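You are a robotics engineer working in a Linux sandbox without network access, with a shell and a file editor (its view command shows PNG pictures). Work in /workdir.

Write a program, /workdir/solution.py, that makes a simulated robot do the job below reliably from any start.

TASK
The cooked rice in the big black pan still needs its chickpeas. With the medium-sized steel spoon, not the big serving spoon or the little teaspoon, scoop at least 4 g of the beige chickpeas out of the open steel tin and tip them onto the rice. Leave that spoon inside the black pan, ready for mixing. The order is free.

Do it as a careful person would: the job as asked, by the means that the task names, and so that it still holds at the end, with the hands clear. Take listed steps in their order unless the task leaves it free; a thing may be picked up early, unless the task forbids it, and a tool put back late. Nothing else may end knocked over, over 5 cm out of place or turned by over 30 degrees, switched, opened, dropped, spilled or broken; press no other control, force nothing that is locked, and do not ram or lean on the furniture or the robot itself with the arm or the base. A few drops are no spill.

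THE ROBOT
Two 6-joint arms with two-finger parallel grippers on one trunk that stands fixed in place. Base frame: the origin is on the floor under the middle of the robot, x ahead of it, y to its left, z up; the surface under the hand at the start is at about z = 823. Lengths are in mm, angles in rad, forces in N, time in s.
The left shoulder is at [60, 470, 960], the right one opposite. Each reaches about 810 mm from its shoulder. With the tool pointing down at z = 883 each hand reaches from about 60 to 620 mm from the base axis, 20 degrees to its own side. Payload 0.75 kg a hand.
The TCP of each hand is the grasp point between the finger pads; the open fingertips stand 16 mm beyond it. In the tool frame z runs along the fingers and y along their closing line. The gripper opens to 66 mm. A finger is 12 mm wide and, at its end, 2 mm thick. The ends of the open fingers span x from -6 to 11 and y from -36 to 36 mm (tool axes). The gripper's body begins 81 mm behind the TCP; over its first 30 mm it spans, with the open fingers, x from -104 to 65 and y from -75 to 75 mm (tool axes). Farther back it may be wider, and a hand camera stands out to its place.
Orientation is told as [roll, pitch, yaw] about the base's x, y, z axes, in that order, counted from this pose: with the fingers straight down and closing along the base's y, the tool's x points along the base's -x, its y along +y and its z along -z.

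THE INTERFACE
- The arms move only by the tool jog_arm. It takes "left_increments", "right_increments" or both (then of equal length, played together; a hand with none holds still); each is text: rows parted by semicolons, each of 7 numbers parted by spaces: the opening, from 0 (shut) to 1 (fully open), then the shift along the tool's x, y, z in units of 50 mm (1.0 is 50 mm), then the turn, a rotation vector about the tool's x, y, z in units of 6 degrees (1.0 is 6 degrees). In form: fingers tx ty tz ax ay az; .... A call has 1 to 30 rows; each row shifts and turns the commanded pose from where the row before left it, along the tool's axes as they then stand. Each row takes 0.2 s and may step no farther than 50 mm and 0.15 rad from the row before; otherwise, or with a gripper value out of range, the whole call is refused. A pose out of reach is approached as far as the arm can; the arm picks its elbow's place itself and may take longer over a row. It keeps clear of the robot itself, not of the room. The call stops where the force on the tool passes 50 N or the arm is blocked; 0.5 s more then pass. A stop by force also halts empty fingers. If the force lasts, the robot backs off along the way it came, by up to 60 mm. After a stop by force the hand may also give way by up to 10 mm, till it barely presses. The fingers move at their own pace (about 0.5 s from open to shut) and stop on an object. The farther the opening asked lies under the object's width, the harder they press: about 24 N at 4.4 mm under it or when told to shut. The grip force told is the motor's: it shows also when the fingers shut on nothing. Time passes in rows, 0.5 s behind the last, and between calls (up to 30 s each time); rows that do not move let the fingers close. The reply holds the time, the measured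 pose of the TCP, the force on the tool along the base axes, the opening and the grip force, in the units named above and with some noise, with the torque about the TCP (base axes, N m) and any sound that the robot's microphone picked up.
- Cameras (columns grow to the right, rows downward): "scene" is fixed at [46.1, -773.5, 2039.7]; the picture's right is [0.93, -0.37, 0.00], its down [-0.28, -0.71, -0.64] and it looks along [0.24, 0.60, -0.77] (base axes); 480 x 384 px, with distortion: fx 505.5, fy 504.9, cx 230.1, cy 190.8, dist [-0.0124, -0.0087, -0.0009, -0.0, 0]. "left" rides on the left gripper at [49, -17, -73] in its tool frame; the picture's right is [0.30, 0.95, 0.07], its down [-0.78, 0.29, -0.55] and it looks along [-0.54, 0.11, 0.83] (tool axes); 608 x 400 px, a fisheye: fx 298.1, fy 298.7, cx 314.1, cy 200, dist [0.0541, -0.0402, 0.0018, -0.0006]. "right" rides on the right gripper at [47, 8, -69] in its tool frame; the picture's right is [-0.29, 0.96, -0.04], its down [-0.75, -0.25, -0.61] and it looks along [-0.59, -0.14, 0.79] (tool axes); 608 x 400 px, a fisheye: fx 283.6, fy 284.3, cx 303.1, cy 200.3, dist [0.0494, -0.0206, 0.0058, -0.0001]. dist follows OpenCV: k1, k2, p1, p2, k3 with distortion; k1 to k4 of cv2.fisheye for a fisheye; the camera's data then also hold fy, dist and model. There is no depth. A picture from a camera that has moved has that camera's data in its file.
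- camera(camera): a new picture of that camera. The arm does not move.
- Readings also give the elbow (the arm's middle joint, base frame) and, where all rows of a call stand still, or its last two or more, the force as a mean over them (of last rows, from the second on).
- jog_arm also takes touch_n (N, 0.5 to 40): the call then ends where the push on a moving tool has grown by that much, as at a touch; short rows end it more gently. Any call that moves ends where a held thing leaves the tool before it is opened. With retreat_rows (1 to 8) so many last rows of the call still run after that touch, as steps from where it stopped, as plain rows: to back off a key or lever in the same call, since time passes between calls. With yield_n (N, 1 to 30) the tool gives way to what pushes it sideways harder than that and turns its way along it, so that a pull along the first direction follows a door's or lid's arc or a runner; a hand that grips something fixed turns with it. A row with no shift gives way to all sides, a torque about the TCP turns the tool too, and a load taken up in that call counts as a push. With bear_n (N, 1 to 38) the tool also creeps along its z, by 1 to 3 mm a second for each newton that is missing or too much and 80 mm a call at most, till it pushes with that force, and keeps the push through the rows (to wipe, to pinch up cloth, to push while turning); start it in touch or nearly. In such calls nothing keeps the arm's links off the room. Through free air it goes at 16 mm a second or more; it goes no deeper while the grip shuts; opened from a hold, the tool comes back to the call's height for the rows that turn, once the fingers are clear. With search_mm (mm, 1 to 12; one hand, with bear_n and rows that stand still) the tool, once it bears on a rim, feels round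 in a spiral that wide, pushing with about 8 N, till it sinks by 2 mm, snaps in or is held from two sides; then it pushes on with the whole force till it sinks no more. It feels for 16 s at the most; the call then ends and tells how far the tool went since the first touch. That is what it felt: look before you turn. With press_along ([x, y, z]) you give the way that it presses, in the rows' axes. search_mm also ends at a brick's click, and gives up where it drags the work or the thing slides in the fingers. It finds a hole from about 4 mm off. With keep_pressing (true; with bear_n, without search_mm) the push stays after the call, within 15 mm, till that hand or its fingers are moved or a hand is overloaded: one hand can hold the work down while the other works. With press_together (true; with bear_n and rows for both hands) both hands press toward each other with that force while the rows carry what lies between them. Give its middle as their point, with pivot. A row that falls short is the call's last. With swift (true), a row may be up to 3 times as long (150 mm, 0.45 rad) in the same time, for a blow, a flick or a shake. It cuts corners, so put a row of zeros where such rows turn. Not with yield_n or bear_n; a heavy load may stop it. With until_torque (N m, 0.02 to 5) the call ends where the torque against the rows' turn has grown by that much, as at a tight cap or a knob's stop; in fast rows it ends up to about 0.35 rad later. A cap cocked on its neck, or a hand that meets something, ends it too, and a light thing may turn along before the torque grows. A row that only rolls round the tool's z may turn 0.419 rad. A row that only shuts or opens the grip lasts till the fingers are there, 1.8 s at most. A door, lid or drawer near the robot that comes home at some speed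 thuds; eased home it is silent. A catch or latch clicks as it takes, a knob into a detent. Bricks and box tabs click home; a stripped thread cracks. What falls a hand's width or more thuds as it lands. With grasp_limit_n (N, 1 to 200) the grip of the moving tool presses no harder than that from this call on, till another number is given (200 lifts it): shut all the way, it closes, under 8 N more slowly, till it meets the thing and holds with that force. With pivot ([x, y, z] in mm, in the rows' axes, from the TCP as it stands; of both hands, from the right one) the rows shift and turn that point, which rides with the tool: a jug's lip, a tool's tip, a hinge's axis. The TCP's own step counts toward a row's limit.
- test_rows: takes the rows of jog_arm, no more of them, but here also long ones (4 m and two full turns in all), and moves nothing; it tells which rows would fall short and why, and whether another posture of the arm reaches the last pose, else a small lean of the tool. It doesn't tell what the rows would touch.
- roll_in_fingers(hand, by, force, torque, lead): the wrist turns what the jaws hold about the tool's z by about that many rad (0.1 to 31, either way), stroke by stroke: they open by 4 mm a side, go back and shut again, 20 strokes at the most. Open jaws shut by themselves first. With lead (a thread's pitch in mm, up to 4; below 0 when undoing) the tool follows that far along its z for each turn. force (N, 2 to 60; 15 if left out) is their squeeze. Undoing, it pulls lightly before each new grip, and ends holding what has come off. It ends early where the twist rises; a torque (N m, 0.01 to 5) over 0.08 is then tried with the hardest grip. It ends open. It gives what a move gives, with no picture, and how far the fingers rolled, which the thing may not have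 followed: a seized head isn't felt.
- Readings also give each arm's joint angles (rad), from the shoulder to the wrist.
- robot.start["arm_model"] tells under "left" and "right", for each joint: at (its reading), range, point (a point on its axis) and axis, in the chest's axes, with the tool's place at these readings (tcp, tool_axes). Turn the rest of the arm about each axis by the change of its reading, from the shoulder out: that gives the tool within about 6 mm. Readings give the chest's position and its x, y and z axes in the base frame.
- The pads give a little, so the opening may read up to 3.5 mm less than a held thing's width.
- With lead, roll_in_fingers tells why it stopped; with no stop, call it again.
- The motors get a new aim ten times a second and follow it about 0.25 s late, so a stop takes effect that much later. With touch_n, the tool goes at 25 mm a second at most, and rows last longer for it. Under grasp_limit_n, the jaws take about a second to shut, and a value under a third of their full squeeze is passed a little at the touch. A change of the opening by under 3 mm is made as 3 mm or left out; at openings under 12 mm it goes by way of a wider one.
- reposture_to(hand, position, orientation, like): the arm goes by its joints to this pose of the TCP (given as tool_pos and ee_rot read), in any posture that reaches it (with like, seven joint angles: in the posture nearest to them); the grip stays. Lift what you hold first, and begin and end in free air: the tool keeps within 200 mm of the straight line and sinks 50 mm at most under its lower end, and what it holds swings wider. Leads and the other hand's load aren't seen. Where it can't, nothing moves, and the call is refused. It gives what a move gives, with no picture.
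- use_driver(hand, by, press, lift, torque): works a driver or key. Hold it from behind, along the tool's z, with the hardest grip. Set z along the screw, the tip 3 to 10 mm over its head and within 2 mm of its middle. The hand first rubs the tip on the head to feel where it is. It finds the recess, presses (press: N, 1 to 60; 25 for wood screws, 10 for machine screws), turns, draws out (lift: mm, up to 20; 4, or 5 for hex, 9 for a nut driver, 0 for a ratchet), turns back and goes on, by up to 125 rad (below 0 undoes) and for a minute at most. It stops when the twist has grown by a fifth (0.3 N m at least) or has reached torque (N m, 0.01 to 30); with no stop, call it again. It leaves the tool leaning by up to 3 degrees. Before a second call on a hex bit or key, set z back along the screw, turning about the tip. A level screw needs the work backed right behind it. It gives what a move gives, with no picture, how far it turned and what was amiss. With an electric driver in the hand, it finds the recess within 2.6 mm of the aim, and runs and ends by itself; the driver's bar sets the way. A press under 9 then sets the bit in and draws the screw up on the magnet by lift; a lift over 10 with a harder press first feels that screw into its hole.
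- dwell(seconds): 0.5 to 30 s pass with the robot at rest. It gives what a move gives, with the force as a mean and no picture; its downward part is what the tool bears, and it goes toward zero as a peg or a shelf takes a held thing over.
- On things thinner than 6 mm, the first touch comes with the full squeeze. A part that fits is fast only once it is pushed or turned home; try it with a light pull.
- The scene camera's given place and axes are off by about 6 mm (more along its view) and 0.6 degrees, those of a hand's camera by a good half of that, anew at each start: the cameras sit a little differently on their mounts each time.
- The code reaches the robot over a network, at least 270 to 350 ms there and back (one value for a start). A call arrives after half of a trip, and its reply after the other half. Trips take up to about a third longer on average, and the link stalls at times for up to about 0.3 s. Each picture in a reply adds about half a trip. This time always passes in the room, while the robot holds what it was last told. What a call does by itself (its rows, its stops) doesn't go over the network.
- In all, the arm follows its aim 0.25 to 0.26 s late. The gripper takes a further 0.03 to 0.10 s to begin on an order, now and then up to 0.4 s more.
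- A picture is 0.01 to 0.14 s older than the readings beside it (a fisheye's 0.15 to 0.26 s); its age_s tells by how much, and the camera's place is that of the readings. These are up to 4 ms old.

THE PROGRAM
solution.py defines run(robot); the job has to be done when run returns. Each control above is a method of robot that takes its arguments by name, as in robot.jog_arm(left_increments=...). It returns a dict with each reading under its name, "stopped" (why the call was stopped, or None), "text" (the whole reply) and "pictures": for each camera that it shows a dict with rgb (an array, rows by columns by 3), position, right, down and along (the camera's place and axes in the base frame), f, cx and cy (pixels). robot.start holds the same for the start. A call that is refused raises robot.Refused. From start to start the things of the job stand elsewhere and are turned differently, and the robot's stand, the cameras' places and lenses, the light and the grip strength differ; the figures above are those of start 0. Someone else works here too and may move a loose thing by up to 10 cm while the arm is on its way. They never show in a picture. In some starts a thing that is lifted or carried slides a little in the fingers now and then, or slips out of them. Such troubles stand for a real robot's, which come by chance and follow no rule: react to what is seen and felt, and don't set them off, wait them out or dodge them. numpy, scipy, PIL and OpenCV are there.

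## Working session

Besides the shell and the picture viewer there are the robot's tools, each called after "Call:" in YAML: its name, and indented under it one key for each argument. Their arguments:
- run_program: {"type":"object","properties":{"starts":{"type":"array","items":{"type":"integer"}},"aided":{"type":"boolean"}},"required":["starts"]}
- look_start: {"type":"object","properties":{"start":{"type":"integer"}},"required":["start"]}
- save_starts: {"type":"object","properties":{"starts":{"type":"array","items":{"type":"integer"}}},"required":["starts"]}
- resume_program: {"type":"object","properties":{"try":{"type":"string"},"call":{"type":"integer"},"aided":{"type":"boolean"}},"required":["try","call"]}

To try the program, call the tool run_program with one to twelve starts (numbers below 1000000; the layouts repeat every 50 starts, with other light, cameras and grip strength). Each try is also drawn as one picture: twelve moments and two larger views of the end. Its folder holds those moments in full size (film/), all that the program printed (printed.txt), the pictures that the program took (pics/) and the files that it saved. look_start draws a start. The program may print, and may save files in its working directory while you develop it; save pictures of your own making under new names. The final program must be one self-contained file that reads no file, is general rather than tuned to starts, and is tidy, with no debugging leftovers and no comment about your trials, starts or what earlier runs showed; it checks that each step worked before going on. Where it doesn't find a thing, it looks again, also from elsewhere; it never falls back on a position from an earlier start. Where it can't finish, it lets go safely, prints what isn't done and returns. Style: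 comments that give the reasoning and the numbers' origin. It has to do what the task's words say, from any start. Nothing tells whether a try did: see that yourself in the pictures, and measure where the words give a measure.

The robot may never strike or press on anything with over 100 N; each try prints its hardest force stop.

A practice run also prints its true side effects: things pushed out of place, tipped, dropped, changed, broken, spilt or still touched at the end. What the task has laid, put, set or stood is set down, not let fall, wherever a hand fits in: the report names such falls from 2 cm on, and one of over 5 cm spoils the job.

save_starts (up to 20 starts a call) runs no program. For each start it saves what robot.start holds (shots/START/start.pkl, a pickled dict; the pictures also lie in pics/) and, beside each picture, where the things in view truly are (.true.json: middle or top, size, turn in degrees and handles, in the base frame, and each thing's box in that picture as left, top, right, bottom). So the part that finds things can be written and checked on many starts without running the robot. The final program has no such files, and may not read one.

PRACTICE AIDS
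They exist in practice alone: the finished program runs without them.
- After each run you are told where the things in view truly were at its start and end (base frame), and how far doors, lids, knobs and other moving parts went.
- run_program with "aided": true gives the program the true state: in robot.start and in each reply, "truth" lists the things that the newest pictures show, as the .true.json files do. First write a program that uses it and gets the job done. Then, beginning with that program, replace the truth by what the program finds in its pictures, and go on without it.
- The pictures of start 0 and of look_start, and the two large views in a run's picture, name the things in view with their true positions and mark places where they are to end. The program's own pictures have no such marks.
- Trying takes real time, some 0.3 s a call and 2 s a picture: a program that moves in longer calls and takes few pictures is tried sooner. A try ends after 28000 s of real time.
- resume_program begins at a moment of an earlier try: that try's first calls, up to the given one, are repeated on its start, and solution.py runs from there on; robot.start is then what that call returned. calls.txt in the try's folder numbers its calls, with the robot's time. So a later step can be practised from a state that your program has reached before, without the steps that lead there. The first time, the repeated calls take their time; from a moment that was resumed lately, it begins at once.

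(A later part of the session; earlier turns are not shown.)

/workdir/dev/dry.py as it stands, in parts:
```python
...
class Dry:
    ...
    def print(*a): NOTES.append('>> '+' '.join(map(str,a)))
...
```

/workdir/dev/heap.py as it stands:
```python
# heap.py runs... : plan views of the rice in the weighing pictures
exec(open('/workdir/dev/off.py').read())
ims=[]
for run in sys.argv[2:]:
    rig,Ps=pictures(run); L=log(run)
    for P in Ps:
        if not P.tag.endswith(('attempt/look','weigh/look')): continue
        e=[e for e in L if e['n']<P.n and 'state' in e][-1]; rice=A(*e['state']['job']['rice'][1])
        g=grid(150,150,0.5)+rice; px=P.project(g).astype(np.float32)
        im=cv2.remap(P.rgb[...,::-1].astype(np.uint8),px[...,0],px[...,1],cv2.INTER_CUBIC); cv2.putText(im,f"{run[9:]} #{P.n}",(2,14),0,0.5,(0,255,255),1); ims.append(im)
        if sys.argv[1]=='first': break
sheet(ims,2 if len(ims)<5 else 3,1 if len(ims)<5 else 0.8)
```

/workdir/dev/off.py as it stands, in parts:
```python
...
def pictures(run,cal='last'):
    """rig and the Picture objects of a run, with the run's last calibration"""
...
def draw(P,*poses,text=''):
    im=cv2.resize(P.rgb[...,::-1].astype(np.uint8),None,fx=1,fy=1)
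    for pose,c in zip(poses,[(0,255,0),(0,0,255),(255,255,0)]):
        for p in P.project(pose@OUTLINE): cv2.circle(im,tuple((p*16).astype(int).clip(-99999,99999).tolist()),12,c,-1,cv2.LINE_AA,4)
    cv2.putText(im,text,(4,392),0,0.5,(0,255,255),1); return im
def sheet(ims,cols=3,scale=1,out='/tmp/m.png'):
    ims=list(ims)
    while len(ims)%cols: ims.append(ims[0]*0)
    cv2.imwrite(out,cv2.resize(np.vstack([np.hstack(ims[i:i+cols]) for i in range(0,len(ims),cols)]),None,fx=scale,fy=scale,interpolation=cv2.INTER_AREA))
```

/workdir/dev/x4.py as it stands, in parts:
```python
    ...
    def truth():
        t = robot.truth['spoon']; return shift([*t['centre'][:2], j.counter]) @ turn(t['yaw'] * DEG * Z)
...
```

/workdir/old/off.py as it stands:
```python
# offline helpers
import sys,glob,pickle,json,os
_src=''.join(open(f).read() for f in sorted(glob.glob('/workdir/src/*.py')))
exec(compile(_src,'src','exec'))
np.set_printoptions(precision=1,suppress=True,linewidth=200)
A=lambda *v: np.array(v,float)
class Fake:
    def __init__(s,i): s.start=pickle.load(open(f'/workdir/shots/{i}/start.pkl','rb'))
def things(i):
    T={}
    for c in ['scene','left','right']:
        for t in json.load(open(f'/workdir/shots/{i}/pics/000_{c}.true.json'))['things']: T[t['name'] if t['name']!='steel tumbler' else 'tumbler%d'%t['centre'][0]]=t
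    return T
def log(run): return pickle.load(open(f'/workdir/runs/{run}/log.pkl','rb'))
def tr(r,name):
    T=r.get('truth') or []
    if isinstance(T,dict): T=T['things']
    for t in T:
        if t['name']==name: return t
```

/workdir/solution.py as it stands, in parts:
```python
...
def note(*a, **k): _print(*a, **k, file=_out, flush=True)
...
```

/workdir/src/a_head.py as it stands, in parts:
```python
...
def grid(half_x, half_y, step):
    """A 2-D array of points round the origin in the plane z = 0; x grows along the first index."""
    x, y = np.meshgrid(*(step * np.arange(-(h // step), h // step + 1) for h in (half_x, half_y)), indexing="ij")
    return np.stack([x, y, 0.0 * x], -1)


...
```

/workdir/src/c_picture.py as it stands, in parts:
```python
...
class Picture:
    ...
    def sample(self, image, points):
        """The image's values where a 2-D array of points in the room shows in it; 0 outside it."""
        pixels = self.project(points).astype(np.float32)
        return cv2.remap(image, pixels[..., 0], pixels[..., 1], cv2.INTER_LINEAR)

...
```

```bash
cd /workdir && sed -i 's/g=grid(150,150,0.5)+rice/g=grid(140,140,0.7)+rice/; s/^sheet.*/sheet(ims,2 if len(ims)<5 else 4,1)/' dev/heap.py && python dev/heap.py first $(ls runs | grep ^048); for k in sides close review; do echo -n "$k: "; grep -h "^$k" runs/048*/trace.txt | awk '{print $NF}' | sort -n | head -6 | tr '\n' ' '; echo; done; grep -h "^spot" runs/048*/trace.txt | sed 's/.*)) //' | sort -n | tr '\n' ';'; python dev/flip2.py 47 48
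```

```text
sides: 0.86 0.9 0.9 0.93 0.93 0.93 
close: 0.31 0.78 0.81 0.84 0.87 0.89 
review: 0.39 0.5 0.55 0.56 0.59 0.6 
0.45 0.89705884 [0.23, 0.26];0.52 0.9888701 [0.35, 0.38];0.59 1.0 [0.25, 0.35];0.59 1.0 [0.32, 0.39];0.63 1.0 [0.37, 0.43];0.64 1.0 [0.3, 0.43];0.66 0.9393382 [0.38, 0.4];0.66 1.0 [0.3, 0.4];0.68 1.0 [0.23, 0.4];0.7 1.0 [0.32, 0.38];0.72 0.97794116 [0.39, 0.45];0.72 1.0 [0.32, 0.39];0.78 1.0 [0.55, 0.55];0.86 1.0 [0.55, 0.57];0.86 1.0 [0.56, 0.57];0.9 1.0 [0.57, 0.57];0.9 1.0 [0.59, 0.62];0.9 1.0 [0.61, 0.61];0.92 1.0 [0.55, 0.57];0.92 1.0 [0.57, 0.57];0.92 1.0 [0.59, 0.6];0.92 1.0 [0.61, 0.61];0.92 1.0 [0.61, 0.62];0.93 1.0 [0.62, 0.63];0.93 1.0 [0.64, 0.65];047_start62 #61 x16 y+0.4 z13 t0 -> op5.6 y+0.5 t1 -> attempt/pick_up/move True
25 least opening of good ones [3.1, 3.1, 3.2, 3.2, 3.3, 3.4]
|y| [(0, 1, 10), (0.5, 0, 6), (1, 0, 1), (1.5, 0, 5), (2, 0, 2), (3, 0, 1)]
tilt before [(0, 1, 23), (2, 0, 0), (10, 0, 2)]
tilt at shut [(0, 1, 11), (4, 0, 4), (8, 0, 8), (12, 0, 1), (16, 0, 1), (22, 0, 0)]
z [(0, 0, 2), (7.5, 0, 0), (9, 0, 1), (11, 1, 18), (13, 0, 3), (15, 0, 1)]
-0.10800000000000003 1.3004368496778305
```

View /tmp/m.png

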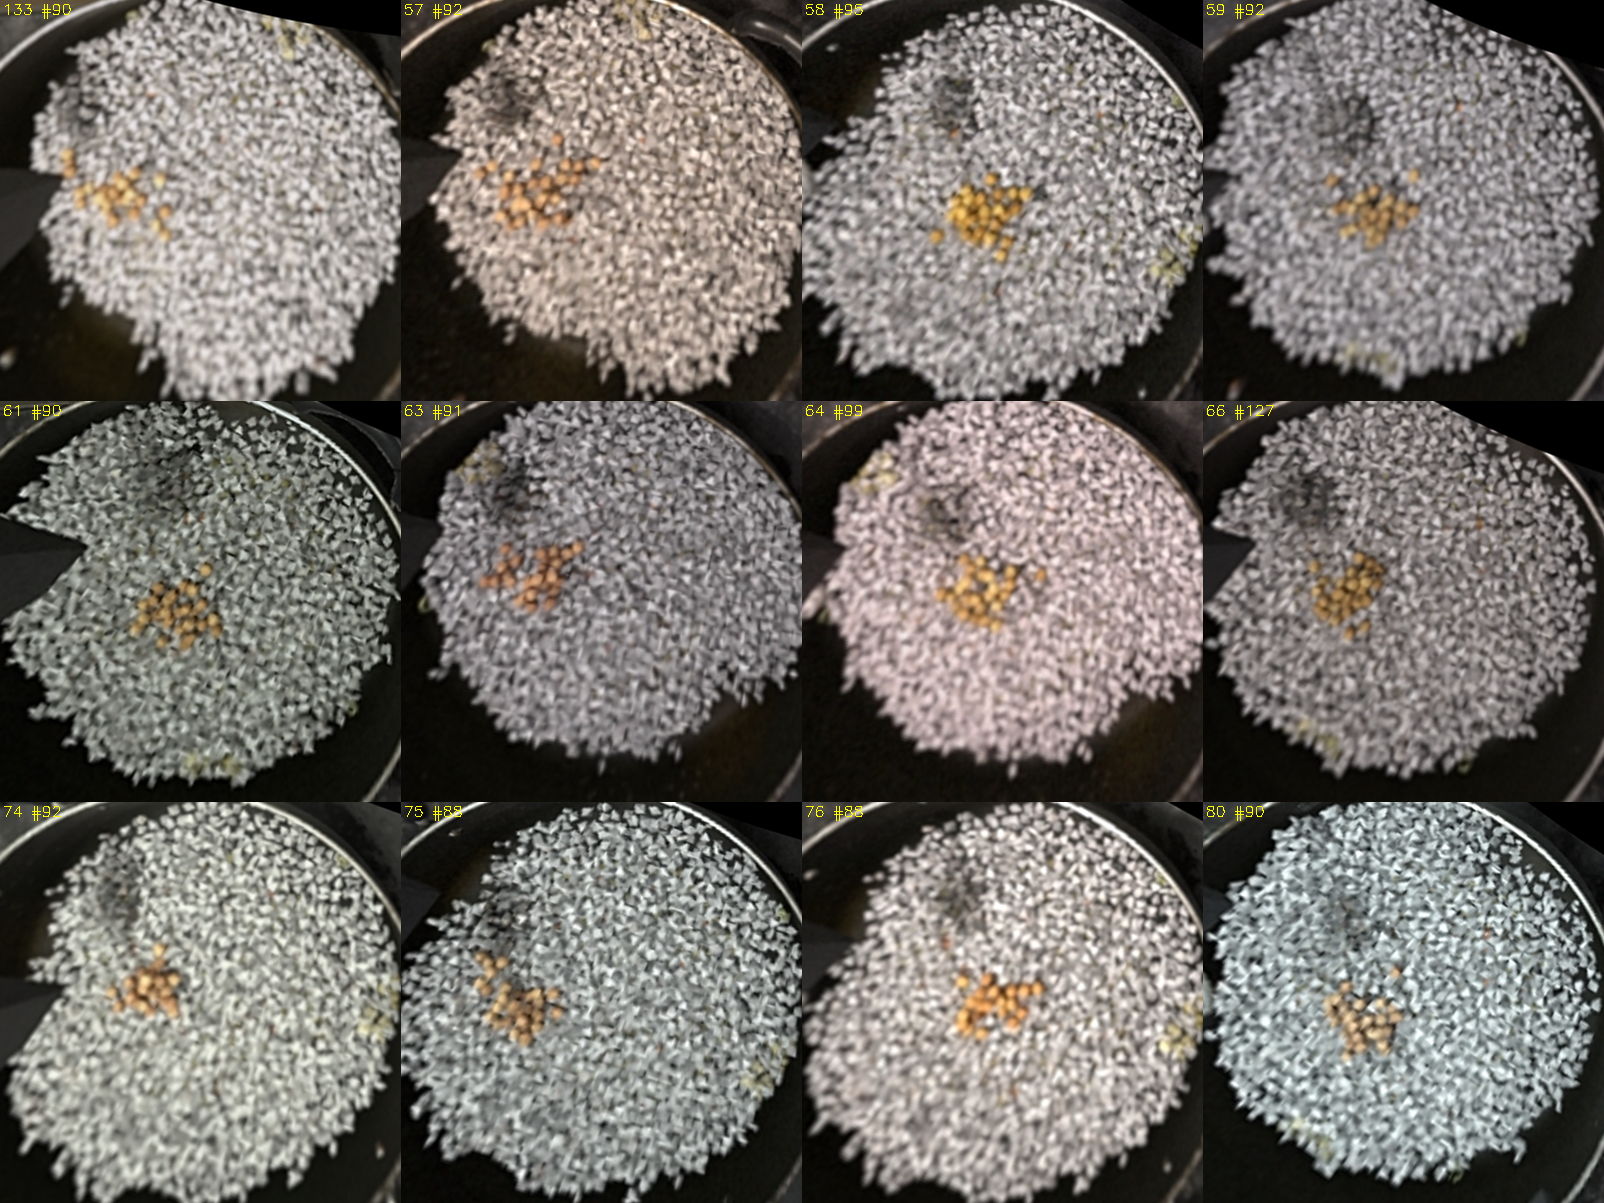

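```bash
cd /workdir && cat > /tmp/v.py <<'E'
exec(open('/workdir/dev/off.py').read())
rig,P=pictures('042_start73')
g=[p for p in P if p.arm.side=='right' and 168<p.n<178]
ims=[]
for p in g[:3]:
    ims.append(cv2.cvtColor(p.sample(p.rgb,grid(110,110,0.4)+[490,-165,825]).astype(np.uint8),cv2.COLOR_RGB2BGR))
sheet(ims,3)
E
python /tmp/v.py; grep -rh "spil" runs/*/printed.txt runs/*/*.txt 2>/dev/null | sort | uniq | head; ls runs/042_start73; cat runs/042_start73/printed.txt
```

```text
calls.txt
film
film.png
log.pkl
pics
printed.txt
solution.py
trace.txt
Trouble: the right fingers have missed their place on the spoon: they shut to 0.0 mm.
Trouble: the spoon has rolled in the fingers.
Trouble: the pan is out of reach.
About 6.3 g of chickpeas show on the rice.
The spoon lies in the pan.
```

View /tmp/m.png

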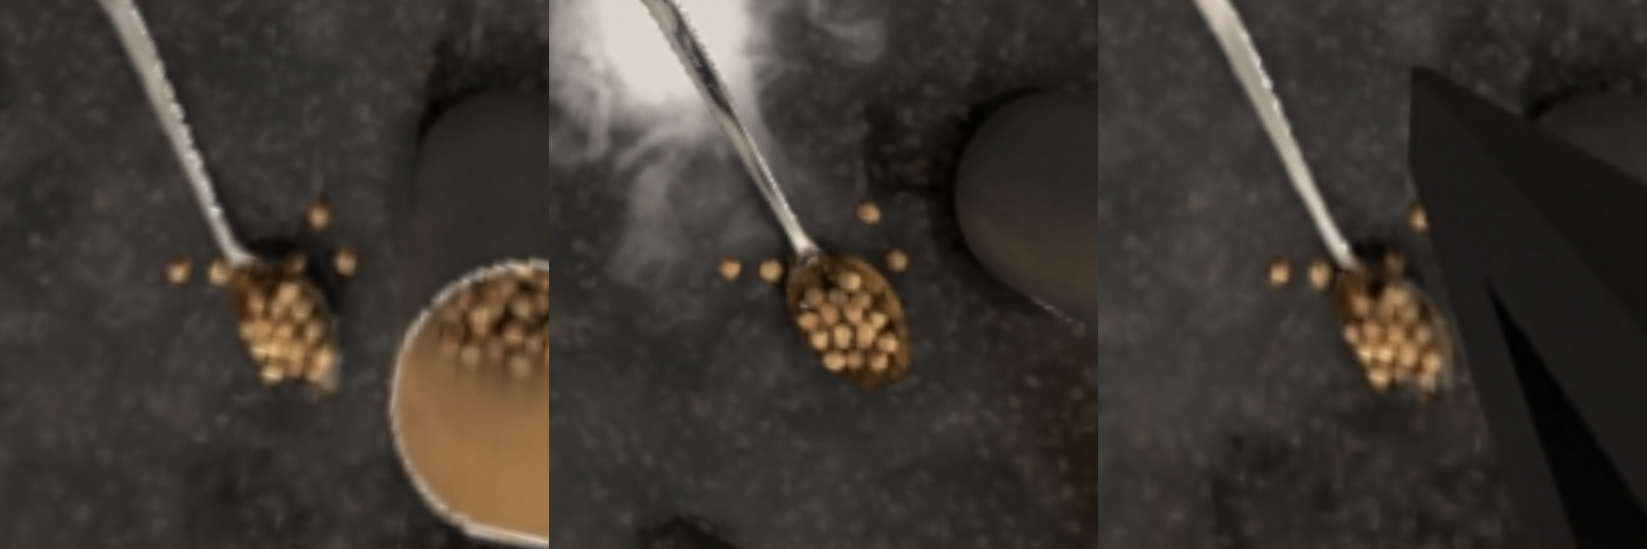

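```bash
cd /workdir && cat > /tmp/v.py <<'E'
exec(open('/workdir/dev/off.py').read())
rig,P=pictures('042_start73')
for k in ('chickpea tin','black cooking pan'): print(P[-1].truth[k])
print(list(P[-1].truth))
ims=[draw(p,text=f'{p.n}') for p in P if p.n>183]
f=sorted(glob.glob('/workdir/runs/042_start73/film/*')); print(f[-3:],cv2.imread(f[-1]).shape)
F=cv2.imread('/workdir/runs/042_start73/film.png'); print(F.shape)
sheet(ims,3)
E
python /tmp/v.py
```

```text
{'name': 'chickpea tin', 'centre': [456.0, -71.0, 873.0], 'size': [84.0, 84.0, 100.0], 'yaw': 101.0, 'tilt': 0, 'foot_top_z': [823.0, 923.0]}
{'name': 'black cooking pan', 'centre': [609.0, 253.0, 880.0], 'size': [369.0, 312.0, 113.0], 'yaw': -90.0, 'tilt': 0, 'foot_top_z': [823.0, 936.0], 'handles': [[687.0, 87.0, 923.0], [531.0, 418.0, 923.0]]}
['spoon', 'chickpea tin', 'black cooking pan', 'tea pan', 'steel rice spoon', 'steel tumbler', 'teaspoon', 'lemon', 'lump of jaggery', 'jaggery bowl', 'left pot cupboard door', 'rice tin', 'rice tin lid', 'top left drawer unit drawer', 'chickpea tin lid', 'rice cooker heat dial', 'blender speed dial']
['/workdir/runs/042_start73/film/09_393s.png', '/workdir/runs/042_start73/film/10_491s.png', '/workdir/runs/042_start73/film/11_579s.png'] (400, 640, 3)
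(1000, 1280, 3)
```

View /tmp/m.png

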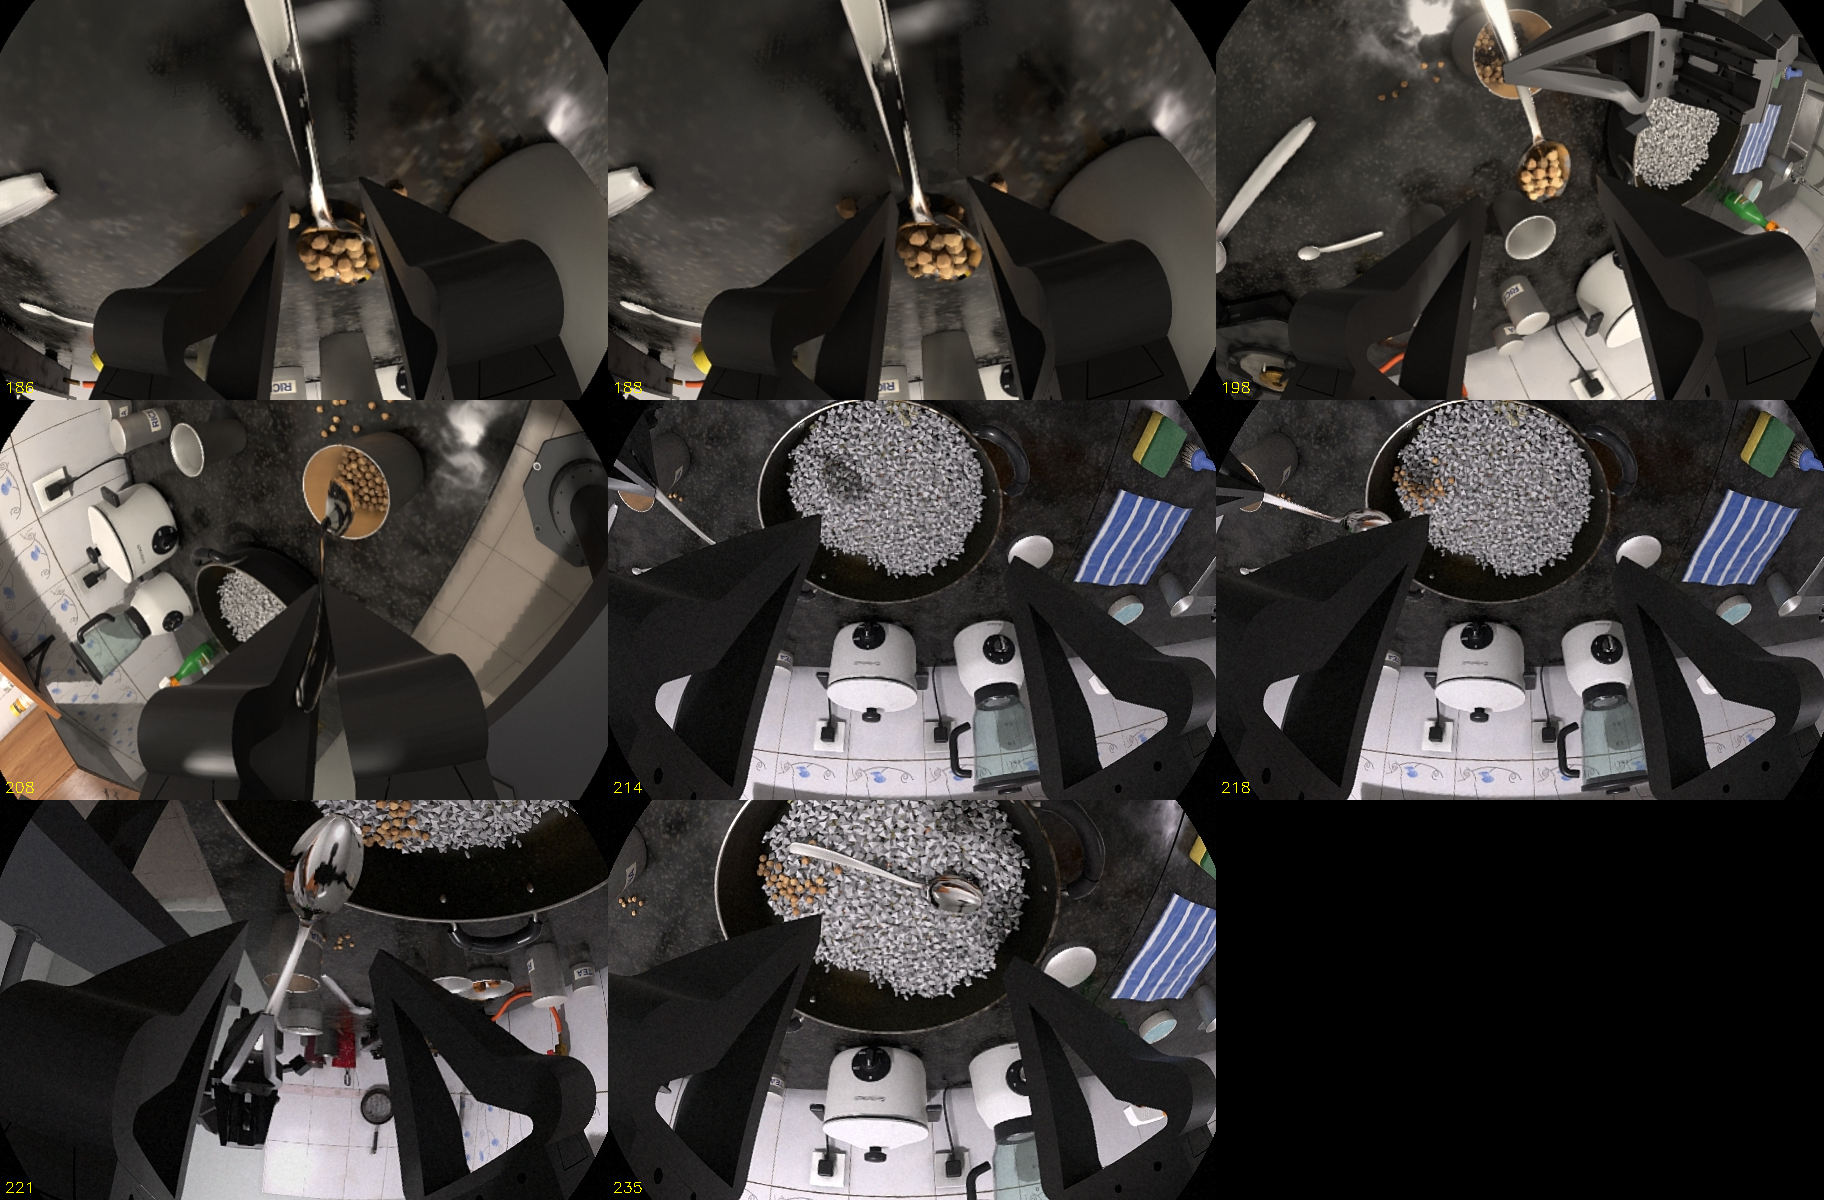

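```bash
cd /workdir && cat > dev/final.sh <<'E'
#!/bin/bash
# final.sh : builds the tidy solution.py
cd /workdir; cat src/*.py | grep -v '^ *note(' | grep -v '# dev$' > solution.py
python - <<'P'
import ast,re,collections
s=open('/workdir/solution.py').read(); t=ast.parse(s)
for i,l in enumerate(s.split('\n'),1):
    if len(l)>120: print('long',i,len(l),l.strip()[:50])
w=collections.Counter(re.findall(r'\w+',s))
for n in ast.walk(t):
    names=[n.name] if isinstance(n,(ast.FunctionDef,ast.ClassDef)) else [n.id] if isinstance(n,ast.Name) else [n.attr] if isinstance(n,ast.Attribute) and isinstance(n.ctx,ast.Store) else []
    for k in names:
        if w[k]==1 and k not in dir(__builtins__): print('once',k)
    if isinstance(n,ast.FunctionDef):
        st={m.id for m in ast.walk(n) if isinstance(m,ast.Name) and isinstance(m.ctx,ast.Store)}|{a.arg for a in n.args.args}; ld={m.id for m in ast.walk(n) if isinstance(m,ast.Name) and isinstance(m.ctx,ast.Load)}
        if st-ld-{'_','self'}: print('unused',n.name,st-ld-{'_','self'})
print(len(s.split('\n')),'lines')
P
E
chmod +x dev/final.sh; dev/final.sh; sed -n '/^# -* the job/,$p' solution.py
```

```text
long 1019 121 if path is not None and path[:, 4].min() > 0.3 and
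once run
once __matmul__
1128 lines
# ------------------------------------------------------------------ the job

def attitude(azimuth, pitch=0, roll=0):
    """Axes from angles in degrees; with a positive pitch, x points downward."""
    return Pose(axes=Rotation.from_euler("ZYX", [azimuth, pitch, roll], degrees=True).as_matrix())


def hold_at(x, hand, depth):
    """The tool's pose in the spoon's frame, with the fingertips depth mm past the spoon's point x."""
    return shift(on_spoon(x)) @ hand @ shift(depth * Z - FINGERTIP)


def backed(pose, distance):
    return pose @ shift(-distance * Z)


def raised(pose, height):
    return shift(height * Z) @ pose


def level_like(spoon, place):
    return shift(place) @ turn(azimuth_of(spoon.x) * Z)


# Grips on the spoon. Two that follow each other lie 30 mm or more apart, as a finger is 12 mm wide.
# It is picked up by its waist, which stands highest and out of which the squeeze cannot drive it.
WAIST = 22
WAIST_OPENING = (2.0, 7.4)  # it is 2 mm thick and 6 mm wide; 4 cm farther back the handle is 9 mm wide
# The left hand takes it by its faces, where the handle rises by 10 degrees. That hand comes in 20
# degrees from below, to clear the right hand's rail, and its squeeze then rolls the spoon square.
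SLANT_HOLD, FLAT_HOLD = (hold_at(-16, attitude(0, -10, roll) @ attitude(-10) @ pointing(-Y, Z), 7) for roll in (-20, 0))
PEN_HOLD = hold_at(-46, attitude(0, -8.5) @ pointing(X, -Z), 0)  # 140 mm stick out, for a tin 100 mm deep
BACK_HOLD = hold_at(WAIST, attitude(180, -20) @ DOWN, 12)  # leaning away from the left hand's rail
EDGE_HOLD = hold_at(-16, attitude(180) @ DOWN, 9)  # from above, so that it can be laid down flat
OVER_BOWL = shift(70 * X)  # from there the camera, which looks backward, sees the spoon up to its tip
# Attitudes of the spoon that suit both wrists when it changes hands, the best first.
FLAT_MEETINGS = [(azimuth, 10, roll) for roll in (45, 25) for azimuth in (0, -15, 15)]
BACK_MEETINGS = [(azimuth, pitch, 25) for pitch in (0, -10) for azimuth in (0, -15, 15)]
EDGE_MEETINGS = [(azimuth, pitch) for pitch in (20, 35) for azimuth in (40, 55, 25, 70, 10)]

# Ways of the spoon's tip: mm ahead of and over a point, then its pitch and its roll in degrees.
# In the tin they count from the middle of its foot. The spoon goes in steeply, sweeps across the
# bottom to the far wall, and climbs that wall, so that the chickpeas cannot roll off, while it levels
# out as far as the near rim lets the handle. It leaves the wall under the rim: what falls, falls back.
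HOVER = [(-8, 143, 55), (-8, 119, 65)]
ENTER = [(-10, 108, 76), (-12, 42, 76)]
DIG = [(-10, 25, 74), (-2, 13, 70), (15, 11, 61), (30, 13, 54), (32, 24, 49), (34, 42, 40), (36, 66, 24),
       (36, 74, 18), (25, 79, 16), (23, 89, 10), (21, 114, 2)]
LEAVE = [(11, 154, -2), (0, 190, -2)]
CARRY = (0, 180, -2)  # over the rice; the hand hangs 105 mm lower than the tip and still clears the tin
# Ways to pour, for ever farther pans: mm short of the middle (the rice reaches 120 mm from it), the height
# at which the handle clears the pan's handles, and the pitch. The arm's reach allows no pitch that gets
# all chickpeas over the lip, so the spoon is then rolled on its side; the rest lands 30 mm behind the tip.
POURS = [(20, 30, 56), (45, 30, 56), (55, 30, 50), (55, 30, 42), (55, 30, 35), (55, 35, 28), (55, 42, 22), (80, 48, 22)]
ENOUGH = 5.5  # grams: the 4 g asked for, and a margin as they are only estimated
SCOOPS, ATTEMPTS = 4, 8  # at the most


class Job:
    def __init__(self, robot):
        self.rig = Rig(robot)
        self.arms = self.left, self.right = self.rig.left, self.rig.right
        self.counter = None  # its height
        self.tin = self.pan = self.rice = None  # the middles of their tops
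        self.free_place = None  # the pose in which the spoon lay on the counter
        self.last_found = None  # where it was found last
        self.grams, self.scoops = 0.0, 0

    # Looking

    def look_round(self, attempt):
        """Pictures from above, from a little elsewhere at each attempt; the first also calibrate."""
        aside = shift(10 * attempt * heading(2.4 * attempt))
        pictures = []
        for arm in self.arms:
            arm.other.park()
            arm.width = FULL_OPENING
            for view in SLANTED_VIEWS[arm.side] * (self.counter is None) + PLAN_VIEWS[arm.side]:
                if arm.solve(aside @ view_pose(*view)) is not None:
                    arm.swing(aside @ view_pose(*view))
                    pictures.append(arm.look())
        if self.counter is None and not calibrate(self.arms, pictures):
            raise Trouble("the pictures of the two hands do not fit together")
        return [picture for picture in pictures if picture.tool.z[2] < -0.8]

    def survey(self, pictures):
        """Find the counter, about 820 mm high, and on it the tin, the pan and the tumblers beside the tin."""
        self.counter = 820 + find_level(pictures, grid(120, 200, 2) + [460, -250, 820], range(-25, 26))
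        level = self.counter * Z
        self.rig.obstacles = {"counter": (level + 15 * Z, 0, 2000)}  # with the cutlery on it
        self.note_tin(find_tin(pictures, level + [430, -100, TIN_HEIGHT], (250, 330)))
        pan = find_pan(pictures, level + [470, 200, PAN_HEIGHT], (220, 300))
        self.note_pan(pan, find_level(pictures, grid(60, 60, 1.5) + pan, range(-70, -20)) * Z)
        for number, top in enumerate(find_tumblers(pictures, level + [490, -200, TUMBLER_HEIGHT], (230, 320))):
            if norm(top - self.tin) > 60:
                self.rig.obstacles[f"tumbler {number}"] = (top, 0, TUMBLER_RADIUS)

    def note_tin(self, top):
        self.tin = top
        self.rig.obstacles["tin"] = (top, 0, TIN_RADIUS)

    def note_pan(self, top, down_to_rice):
        """Its two handles stand 25 mm over and 35 mm outside the rim; they are taken to be all round."""
        self.pan, self.rice = top, top + down_to_rice
        self.rig.obstacles.update(rice=(self.rice, 0, PAN_RADIUS), wall=(top, PAN_RADIUS - 15, PAN_RADIUS),
                                  handles=(top + 25 * Z, PAN_RADIUS, PAN_RADIUS + 35))

    def locate_spoon(self, pictures):
        """The spoon's pose on the counter or, if it has been carried there, in the pan; and which of them."""
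        for arm, y in ((self.right, -260), (self.left, 200)):
            spoon = find_spoon([p for p in pictures if p.arm is arm], ON_COUNTER, [440, y, self.counter], 300)
            if spoon:
                self.free_place = level_like(spoon, spoon.at)
                return spoon, ON_COUNTER
        spoon = find_spoon([p for p in pictures if p.arm is self.left], ON_RICE, self.rice, 110)
        if not (spoon and self.free_place):
            raise Trouble("the spoon is not in view")
        return spoon, ON_RICE

    def weigh(self, spoon):
        """What has been seen on the rice once stays there, even if the spoon hides it later."""
        self.grams = max(self.grams, weigh_chickpeas(self.left.look(), self.rice, spoon))
        print(f"About {self.grams:.1f} g of chickpeas show on the rice.")

    def watch(self, target, distance):
        """Have a point so far from the left camera, 22 degrees off the fingers' line, where they hide nothing."""
        eye = np.array([50, 0, -70]) + distance * (turn(-22 * DEG * Y) @ Z)
        self.left.width = FULL_OPENING
        for lean in range(10, 61, 5):
            pose = view_pose(*target, azimuth_of(target - self.left.shoulder) / DEG, lean) @ shift(-eye)
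            if self.left.solve(pose) is not None:
                return self.left.swing(pose)
        raise Trouble("the left hand cannot look into the pan")

    def review_hold(self, arm):
        """See from the other hand how the spoon has slid and swung between the flat of the fingers."""
        grip = arm.hold @ FINGERTIP
        seen, fit, _ = fit_spoon([arm.other.look()], IN_THE_AIR, arm.spoon, (6, 4, 0, 0, 0, 9), grip)
        if fit > IN_THE_AIR.chance:
            arm.hold = seen.inverse @ arm.pose

    # Taking, passing on and laying down the spoon

    def choose_hold(self, spoon, arms):
        """One of the arms and its grip on the lying spoon, leaning no more than the things nearby call for."""
        options = []
        for arm, yaw, pitch, roll in itertools.product(arms, (180, 0), range(-40, 41, 10), range(-20, 21, 10)):
            hold = hold_at(WAIST, attitude(0, pitch, roll) @ attitude(yaw) @ DOWN, 12)
            way = [backed(spoon @ hold, distance) for distance in (130, 80, 40, 0)]
            if all(arm.solve(pose) is not None for pose in way):
                room = min(*(self.rig.clearance(pose @ PALM_POINTS) for pose in way),
                           *(self.rig.clearance(pose @ hold.inverse @ OUTLINE) + 8 for pose in way[:3]))
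                # A roll twists the spoon in the grip. At yaw 0, the fingers hide the bowl from the camera.
                cost = abs(pitch) + 2 * abs(roll) + 12 * (yaw == 0) + 8 * max(0, 14 - room) - 25 * arm.at_ease(*way)
                options.append((cost + 0.1 * norm(spoon.at - arm.shoulder), arm, hold))
        if not options:
            raise Trouble("the spoon lies out of reach")
        return min(options, key=lambda option: option[0])[1:]

    def look_from_both_sides(self, arm, hold, spoon):
        """The spoon may rest rolled by 15 degrees. Two views 90 mm to either side tell that; one from above can't."""
        level, pictures = level_like(spoon, spoon.at), []
        arm.width = 20
        for side in (-90, 90):
            pose = level @ shift(side * Y) @ backed(hold, 130) @ shift(20 * X)
            if arm.solve(pose) is not None and self.rig.clearance(pose @ HAND_POINTS) > 20:
                arm.swing(pose)
                pictures.append(arm.look())
        if not pictures:
            return spoon
        seen, fit, _ = fit_spoon(pictures, ON_COUNTER, level, (3, 2, 1.5, 12, 3, 1.5))
        if fit < ON_COUNTER.chance:
            raise Trouble("the spoon does not show from closer by")
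        return raised(seen, (level @ on_spoon(WAIST) - seen @ on_spoon(WAIST))[2])  # the counter tells its height best

    def pick_up(self, spoon, backdrop):
        """Go down to the spoon, look on the way and once more before the fingers shut, and lift it.

        Sideways the aim has to be fine: a finger that touches 3 mm before the other can flip the spoon.
        A spoon that shows faintly from close by has been moved, unless it was found there twice over.
        """
        stayed = self.last_found is not None and norm(spoon.at - self.last_found) < 12
        self.last_found = spoon.at
        arm, hold = self.choose_hold(spoon, self.arms)
        if backdrop is ON_COUNTER:
            spoon = self.look_from_both_sides(arm, hold, spoon)
            arm, hold = self.choose_hold(spoon, [arm])
        arm.swing(backed(spoon @ hold, 130))
        for height, arm.width in ((50, 40), (0, 28), (0, 28)):
            goal = backed(spoon @ hold, height)
            if norm((goal.inverse @ arm.pose.at) / [3, 1.3, 3]) > 1:
                arm.move(goal, within=1.6 + height / 10, speed=70 + height)
                seen, fit, _ = fit_spoon([arm.look()], backdrop, spoon, (3, 2, 0, 0, 0, 1.5))
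                if norm(seen.at - self.last_found) > 12 or (fit < backdrop.chance and not stayed):
                    raise Trouble("the spoon is no longer where it was")
                if fit > backdrop.chance:
                    spoon = seen
        self.shut_on_spoon(arm, hold, *WAIST_OPENING)
        arm.move(backed(goal, 130), speed=80)
        self.check_grip(arm)

    def check_grip(self, arm):
        """Held by its edges, the spoon can roll over onto its faces; the fingers then shut further."""
        if abs(arm.hold.y[1]) > 0.7 and arm.opening < WAIST_OPENING[0]:
            raise Trouble(f"the spoon has rolled in the {arm.side} fingers")

    def shut_on_spoon(self, arm, hold, least=0.6, most=13):
        if not least < arm.grip(0) < most:
            raise Trouble(f"the {arm.side} fingers have missed their place on the spoon: they shut to {arm.opening} mm")
        arm.hold = hold

    def let_go(self, arm, width):
        arm.hold = None
        arm.grip(width)
        arm.move(backed(arm.pose, 80), speed=100)

    def offer(self, giver, place, attitudes, grips):
        """Hold the spoon near a place so that the arms can come and go for these further grips."""
        def fits(spoon):
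            return all(arm.at_ease(pose) and self.rig.clearance(arm.body(arm.solve(pose), PALM_POINTS)) > 20
                       for arm, hold in [(giver, giver.hold), *grips]
                       for pose in (spoon @ hold, backed(spoon @ hold, 85)))

        def cost(spoon):
            """Nearer to the robot counts double, as a spoon that slips out there may miss the counter."""
            q, aside = giver.solve(spoon @ giver.hold), spoon.at - place
            return np.inf if q is None else norm(aside) + max(0, -aside[0]) + 50 * abs(q - giver.joints).max()

        for spoon in sorted((shift(place + aside) @ attitude(*angles) for aside in grid(210, 210, 30).reshape(-1, 3)
                             for angles in attitudes), key=cost):
            if self.rig.clearance(spoon @ OUTLINE) > 12 and fits(spoon):
                return giver.swing(spoon @ giver.hold)
        raise Trouble("the hands cannot meet")

    def take_over(self, taker, hold, look_first=False):
        """Take the spoon from the other hand, which only lets go once this one has it."""
        giver = taker.other
        self.check_grip(giver)
        taker.width = 44
        if look_first:
            taker.swing(backed(giver.spoon @ OVER_BOWL @ hold, 80))
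            self.review_hold(giver)
        else:
            taker.swing(backed(giver.spoon @ hold, 80))
        taker.move(backed(giver.spoon @ hold, 40), giver.spoon @ hold, within=1.8, speed=80)
        self.check_grip(giver)
        self.shut_on_spoon(taker, hold)
        self.let_go(giver, 44)

    def take_like_a_pen(self):
        left, right = self.arms
        if left.hold:
            self.offer(left, self.rice + 120 * Z, EDGE_MEETINGS, [(right, PEN_HOLD)])
            return self.take_over(right, PEN_HOLD)
        self.offer(right, [self.pan[0], -140, self.counter + 205], FLAT_MEETINGS,
                   [(left, SLANT_HOLD), (right, SLANT_HOLD @ FLAT_HOLD.inverse @ PEN_HOLD)])
        self.take_over(left, SLANT_HOLD)
        left.hold = FLAT_HOLD
        self.review_hold(left)
        try:
            self.take_over(right, PEN_HOLD)
        except Trouble:
            if left.hold:  # held from the side, it cannot be laid down flat; so the right hand takes it back
                self.let_go(right, 44)
                right.park()
                self.offer(left, left.spoon.at, BACK_MEETINGS, [(right, BACK_HOLD)])
                self.take_over(right, BACK_HOLD)
            raise

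    def pass_to_left(self):
        self.offer(self.right, self.rice + 120 * Z, EDGE_MEETINGS,
                   [(self.left, EDGE_HOLD), (self.left, OVER_BOWL @ EDGE_HOLD)])
        self.take_over(self.left, EDGE_HOLD, look_first=True)

    def set_down(self, arm, place):
        """Lay the spoon at about that pose, as level as the grip allows, and only then let go."""
        toward = heading(azimuth_of(arm.shoulder - place.at))
        tilts = [(0, 0), (20, 0), (35, 0), (45, 0), (0, 55), (0, 65)]  # pitch and roll
        options = []
        for tilt, yaw, nearer in itertools.product(tilts, range(0, 360, 30), (0, 20, 40)):
            spoon = shift(nearer * toward) @ place @ attitude(yaw, *tilt)
            spoon = raised(spoon, place.at[2] - (spoon @ OUTLINE)[:, 2].min())
            rest = spoon @ arm.hold
            path = arm.plan([backed(rest, 90), raised(rest, -3)])
            room = self.rig.clearance(np.vstack([rest @ PALM_POINTS, raised(spoon, 25) @ OUTLINE]))
            if path is not None and room > 3:
                # Crosswise it may land on other cutlery, and a wide turn of a joint swings it about.
                cost = 3 * sum(tilt) + nearer + 60 * abs(np.sin(yaw * DEG)) + 30 * abs(path[0] - arm.joints).max()
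                options.append((cost, rest))
        if not options:
            raise Trouble("there is no way to lay the spoon down")
        rest = min(options, key=lambda option: option[0])[1]
        arm.swing(backed(rest, 70))
        arm.move(backed(rest, 12), speed=80)
        arm.move(raised(rest, -1), speed=25)
        self.let_go(arm, 28)

    # Scooping and pouring

    def spoon_way(self, frame, stations):
        """Poses of the right hand that put the spoon's tip at the stations, counted from the frame."""
        return [frame @ shift([ahead, 0, height]) @ attitude(0, *tilt) @ shift(-TIP) @ self.right.hold
                for ahead, height, *tilt in stations]

    def choose_frame(self, foot, stations):
        """A frame at the foot, turned so that the wrist stays bent and the hand clear; or None."""
        for offset in (-25, -15, -35, 20, 30, -45, -20, -12, -8, -4, 0):
            frame = shift(foot) @ turn((azimuth_of(foot - self.right.shoulder) + offset * DEG) * Z)
            way = self.spoon_way(frame, stations)
            path = self.right.plan(way)
            if path is not None and path[:, 4].min() > 0.3 and all(self.rig.clearance(p @ HAND_POINTS) > 5 for p in way):
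                return frame

    def hover_over_tin(self):
        """Hold the spoon over the tin, which may have been moved, and give the frame to scoop in."""
        right = self.right
        for looks in range(5):
            frame = self.choose_frame(self.tin - TIN_HEIGHT * Z, HOVER + ENTER + DIG + LEAVE)
            if not frame:
                raise Trouble("the tin is out of reach")
            above, hover = self.spoon_way(frame, HOVER)
            if looks and norm(hover.at - right.pose.at) < 12:
                return frame
            right.swing(above)
            right.move(hover)
            picture, expected = right.look(), self.tin
            self.note_tin(find_tin([picture], expected, (120, 120)))
            if norm(self.tin - expected) < 15:  # the spoon may have swung round the grip, by 15 degrees at times
                grip = right.hold @ FINGERTIP
                swung = bowl_aside(picture, self.tin, right.spoon) / norm(BOWL - grip)
                right.hold = shift(grip) @ turn(-swung * Z) @ shift(-grip) @ right.hold
        raise Trouble("the tin does not stay under the spoon")

    def scoop(self):
        frame = self.hover_over_tin()
        self.pouring_way()  # a spoonful that could not be poured is better not taken
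        self.right.move(*self.spoon_way(frame, ENTER), speed=60)
        self.right.move(*self.spoon_way(frame, DIG), speed=28, spin=0.2)
        self.right.move(*self.spoon_way(frame, LEAVE), speed=50, spin=0.2)
        self.scoops += 1

    def pouring_way(self):
        toward = heading(azimuth_of(self.rice - self.right.shoulder))
        for short, height, pitch in POURS:
            stations = [CARRY, (0, 120, 12), (0, height + 20, min(pitch, 30)), (0, height, pitch),
                        (0, height + 5, pitch, 80), (0, height + 20, min(pitch, 38)), (-50, 110, min(pitch, 35))]
            frame = self.choose_frame(self.rice - short * toward, stations)
            if frame:
                return self.spoon_way(frame, stations)
        raise Trouble("the pan is out of reach")

    def pour(self):
        """Carry the spoonful over the pan, tip it out close over the rice, and draw the spoon back."""
        right = self.right
        over = self.pouring_way()[0]
        right.move(raised(right.pose, over.at[2] - right.pose.at[2]), over, speed=80, spin=0.3)
        pan = find_pan([self.left.look()], self.pan, (120, 120))
        if norm(pan - self.pan) > 10:
            self.note_pan(pan, self.rice - self.pan)
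        way = self.pouring_way()
        right.move(*way[:4], speed=60, spin=0.4)
        right.move(*way[4:], speed=120, spin=0.9)  # briskly, as a spoon on its side creeps round in the grip

    # The whole of it

    def attempt(self, number):
        """Do what is left of the job, beginning with empty hands."""
        pictures = self.look_round(number)
        self.survey(pictures)
        spoon, backdrop = self.locate_spoon(pictures)
        if backdrop is ON_RICE:  # it is where it is to end, and the chickpeas may be there too
            self.watch(self.rice, 410)
            self.weigh(spoon)
            if self.grams >= ENOUGH:
                return
        self.pick_up(spoon, backdrop)
        while self.right.hold or (self.grams < ENOUGH and self.scoops < SCOOPS):
            self.take_like_a_pen()
            self.watch(self.rice, 410)
            if self.grams < ENOUGH:
                self.scoop()
                self.pour()
                self.weigh(self.right.spoon)
            self.pass_to_left()
        self.right.park()
        self.set_down(self.left, level_like(self.left.spoon, self.rice))
        self.watch(self.rice, 300)
        if not find_spoon([self.left.look()], ON_RICE, self.rice, 80):
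            raise Trouble("the spoon does not show in the pan")

    def free_hands(self):
        """After trouble: the empty hands back out, then the spoon is laid down, and both arms wait aside."""
        for arm in sorted(self.arms, key=lambda arm: arm.hold is not None):
            clear = raised(arm.pose, max(0, self.counter + 290 - arm.pose.at[2])) if arm.hold else backed(arm.pose, 80)
            if not arm.hold:
                arm.grip(max(arm.width, 28))
            if arm.plan([clear], arm.joints) is not None:
                arm.move(clear, speed=80)
            if arm.hold:
                self.set_down(arm, self.free_place if arm is self.right else shift(self.rice))
            arm.park()


def run(robot):
    job = Job(robot)
    laid = False
    for number in range(ATTEMPTS + 1):
        try:
            if number:
                job.free_hands()
            if number < ATTEMPTS:
                job.attempt(number)
                laid = True
                break
        except (Trouble, robot.Refused) as trouble:
            print(f"Trouble: {trouble}.")
    if job.grams < 4:
        print("Not done: 4 g of chickpeas have not been seen on the rice.")
    print("The spoon lies in the pan." if laid else "Not done: the spoon has not been seen lying in the pan.")
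```

```bash
cd /workdir && ls && ls src dev && cat dev/final.sh && cat dev/ed.py && wc -l src/*.py solution.py
```

```text
dev
old
pics
runs
shots
solution.py
src
start0
tab.py
dev:
back.py
base0.py
base1.py
bowl.py
cal1.py
cal2.py
cal3.py
cal4.py
cal5.py
cal6.py
close.py
close2.py
down.py
dry.py
dry.sh
e1.py
e2.py
e3.py
e4.py
e5.py
e6.py
e7.py
e8.py
e9.py
ed.py
final.sh
fit1.py
flip.py
flip2.py
fr.py
fr2.py
fr3.py
fs.py
fs2.py
fs3.py
gen_views.py
heap.py
inhand.py
inj.py
mk.sh
mont.py
off.py
own.py
own2.py
own3.py
pics.py
reach.py
res.py
rev.py
rev2.py
roll.py
s.sh
sc.py
side.py
side2.py
st.py
sv.py
sv0.pkl
sv1.pkl
sv2.py
sv3.py
sv3_0.pkl
sv3_1.pkl
sv4.py
sv5.py
sv5_0.pkl
sv5_1.pkl
sv6.py
t.sh
v33.py
when.py
wrap.py
x1.py
x2.py
x3.py
x4.py
x5.py
x6.py
x7.py
x8.py
x9.py

src:
a_head.py
b_arm.py
c_picture.py
d_calib.py
e_find.py
f_job.py
#!/bin/bash
# final.sh : builds the tidy solution.py
cd /workdir; cat src/*.py | grep -v '^ *note(' | grep -v '# dev$' > solution.py
python - <<'P'
import ast,re,collections
s=open('/workdir/solution.py').read(); t=ast.parse(s)
for i,l in enumerate(s.split('\n'),1):
    if len(l)>120: print('long',i,len(l),l.strip()[:50])
w=collections.Counter(re.findall(r'\w+',s))
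for n in ast.walk(t):
    names=[n.name] if isinstance(n,(ast.FunctionDef,ast.ClassDef)) else [n.id] if isinstance(n,ast.Name) else [n.attr] if isinstance(n,ast.Attribute) and isinstance(n.ctx,ast.Store) else []
    for k in names:
        if w[k]==1 and k not in dir(__builtins__): print('once',k)
    if isinstance(n,ast.FunctionDef):
        st={m.id for m in ast.walk(n) if isinstance(m,ast.Name) and isinstance(m.ctx,ast.Store)}|{a.arg for a in n.args.args}; ld={m.id for m in ast.walk(n) if isinstance(m,ast.Name) and isinstance(m.ctx,ast.Load)}
        if st-ld-{'_','self'}: print('unused',n.name,st-ld-{'_','self'})
print(len(s.split('\n')),'lines')
P
def edit(p,*pairs):
    p='/workdir/src/'+p; s=open(p).read()
    for a,b in pairs:
        assert s.count(a)==1,(s.count(a),a)
        s=s.replace(a,b)
    open(p,'w').write(s)
    85 src/a_head.py
   266 src/b_arm.py
    66 src/c_picture.py
    70 src/d_calib.py
   221 src/e_find.py
   432 src/f_job.py
  1127 solution.py
  2267 total
```

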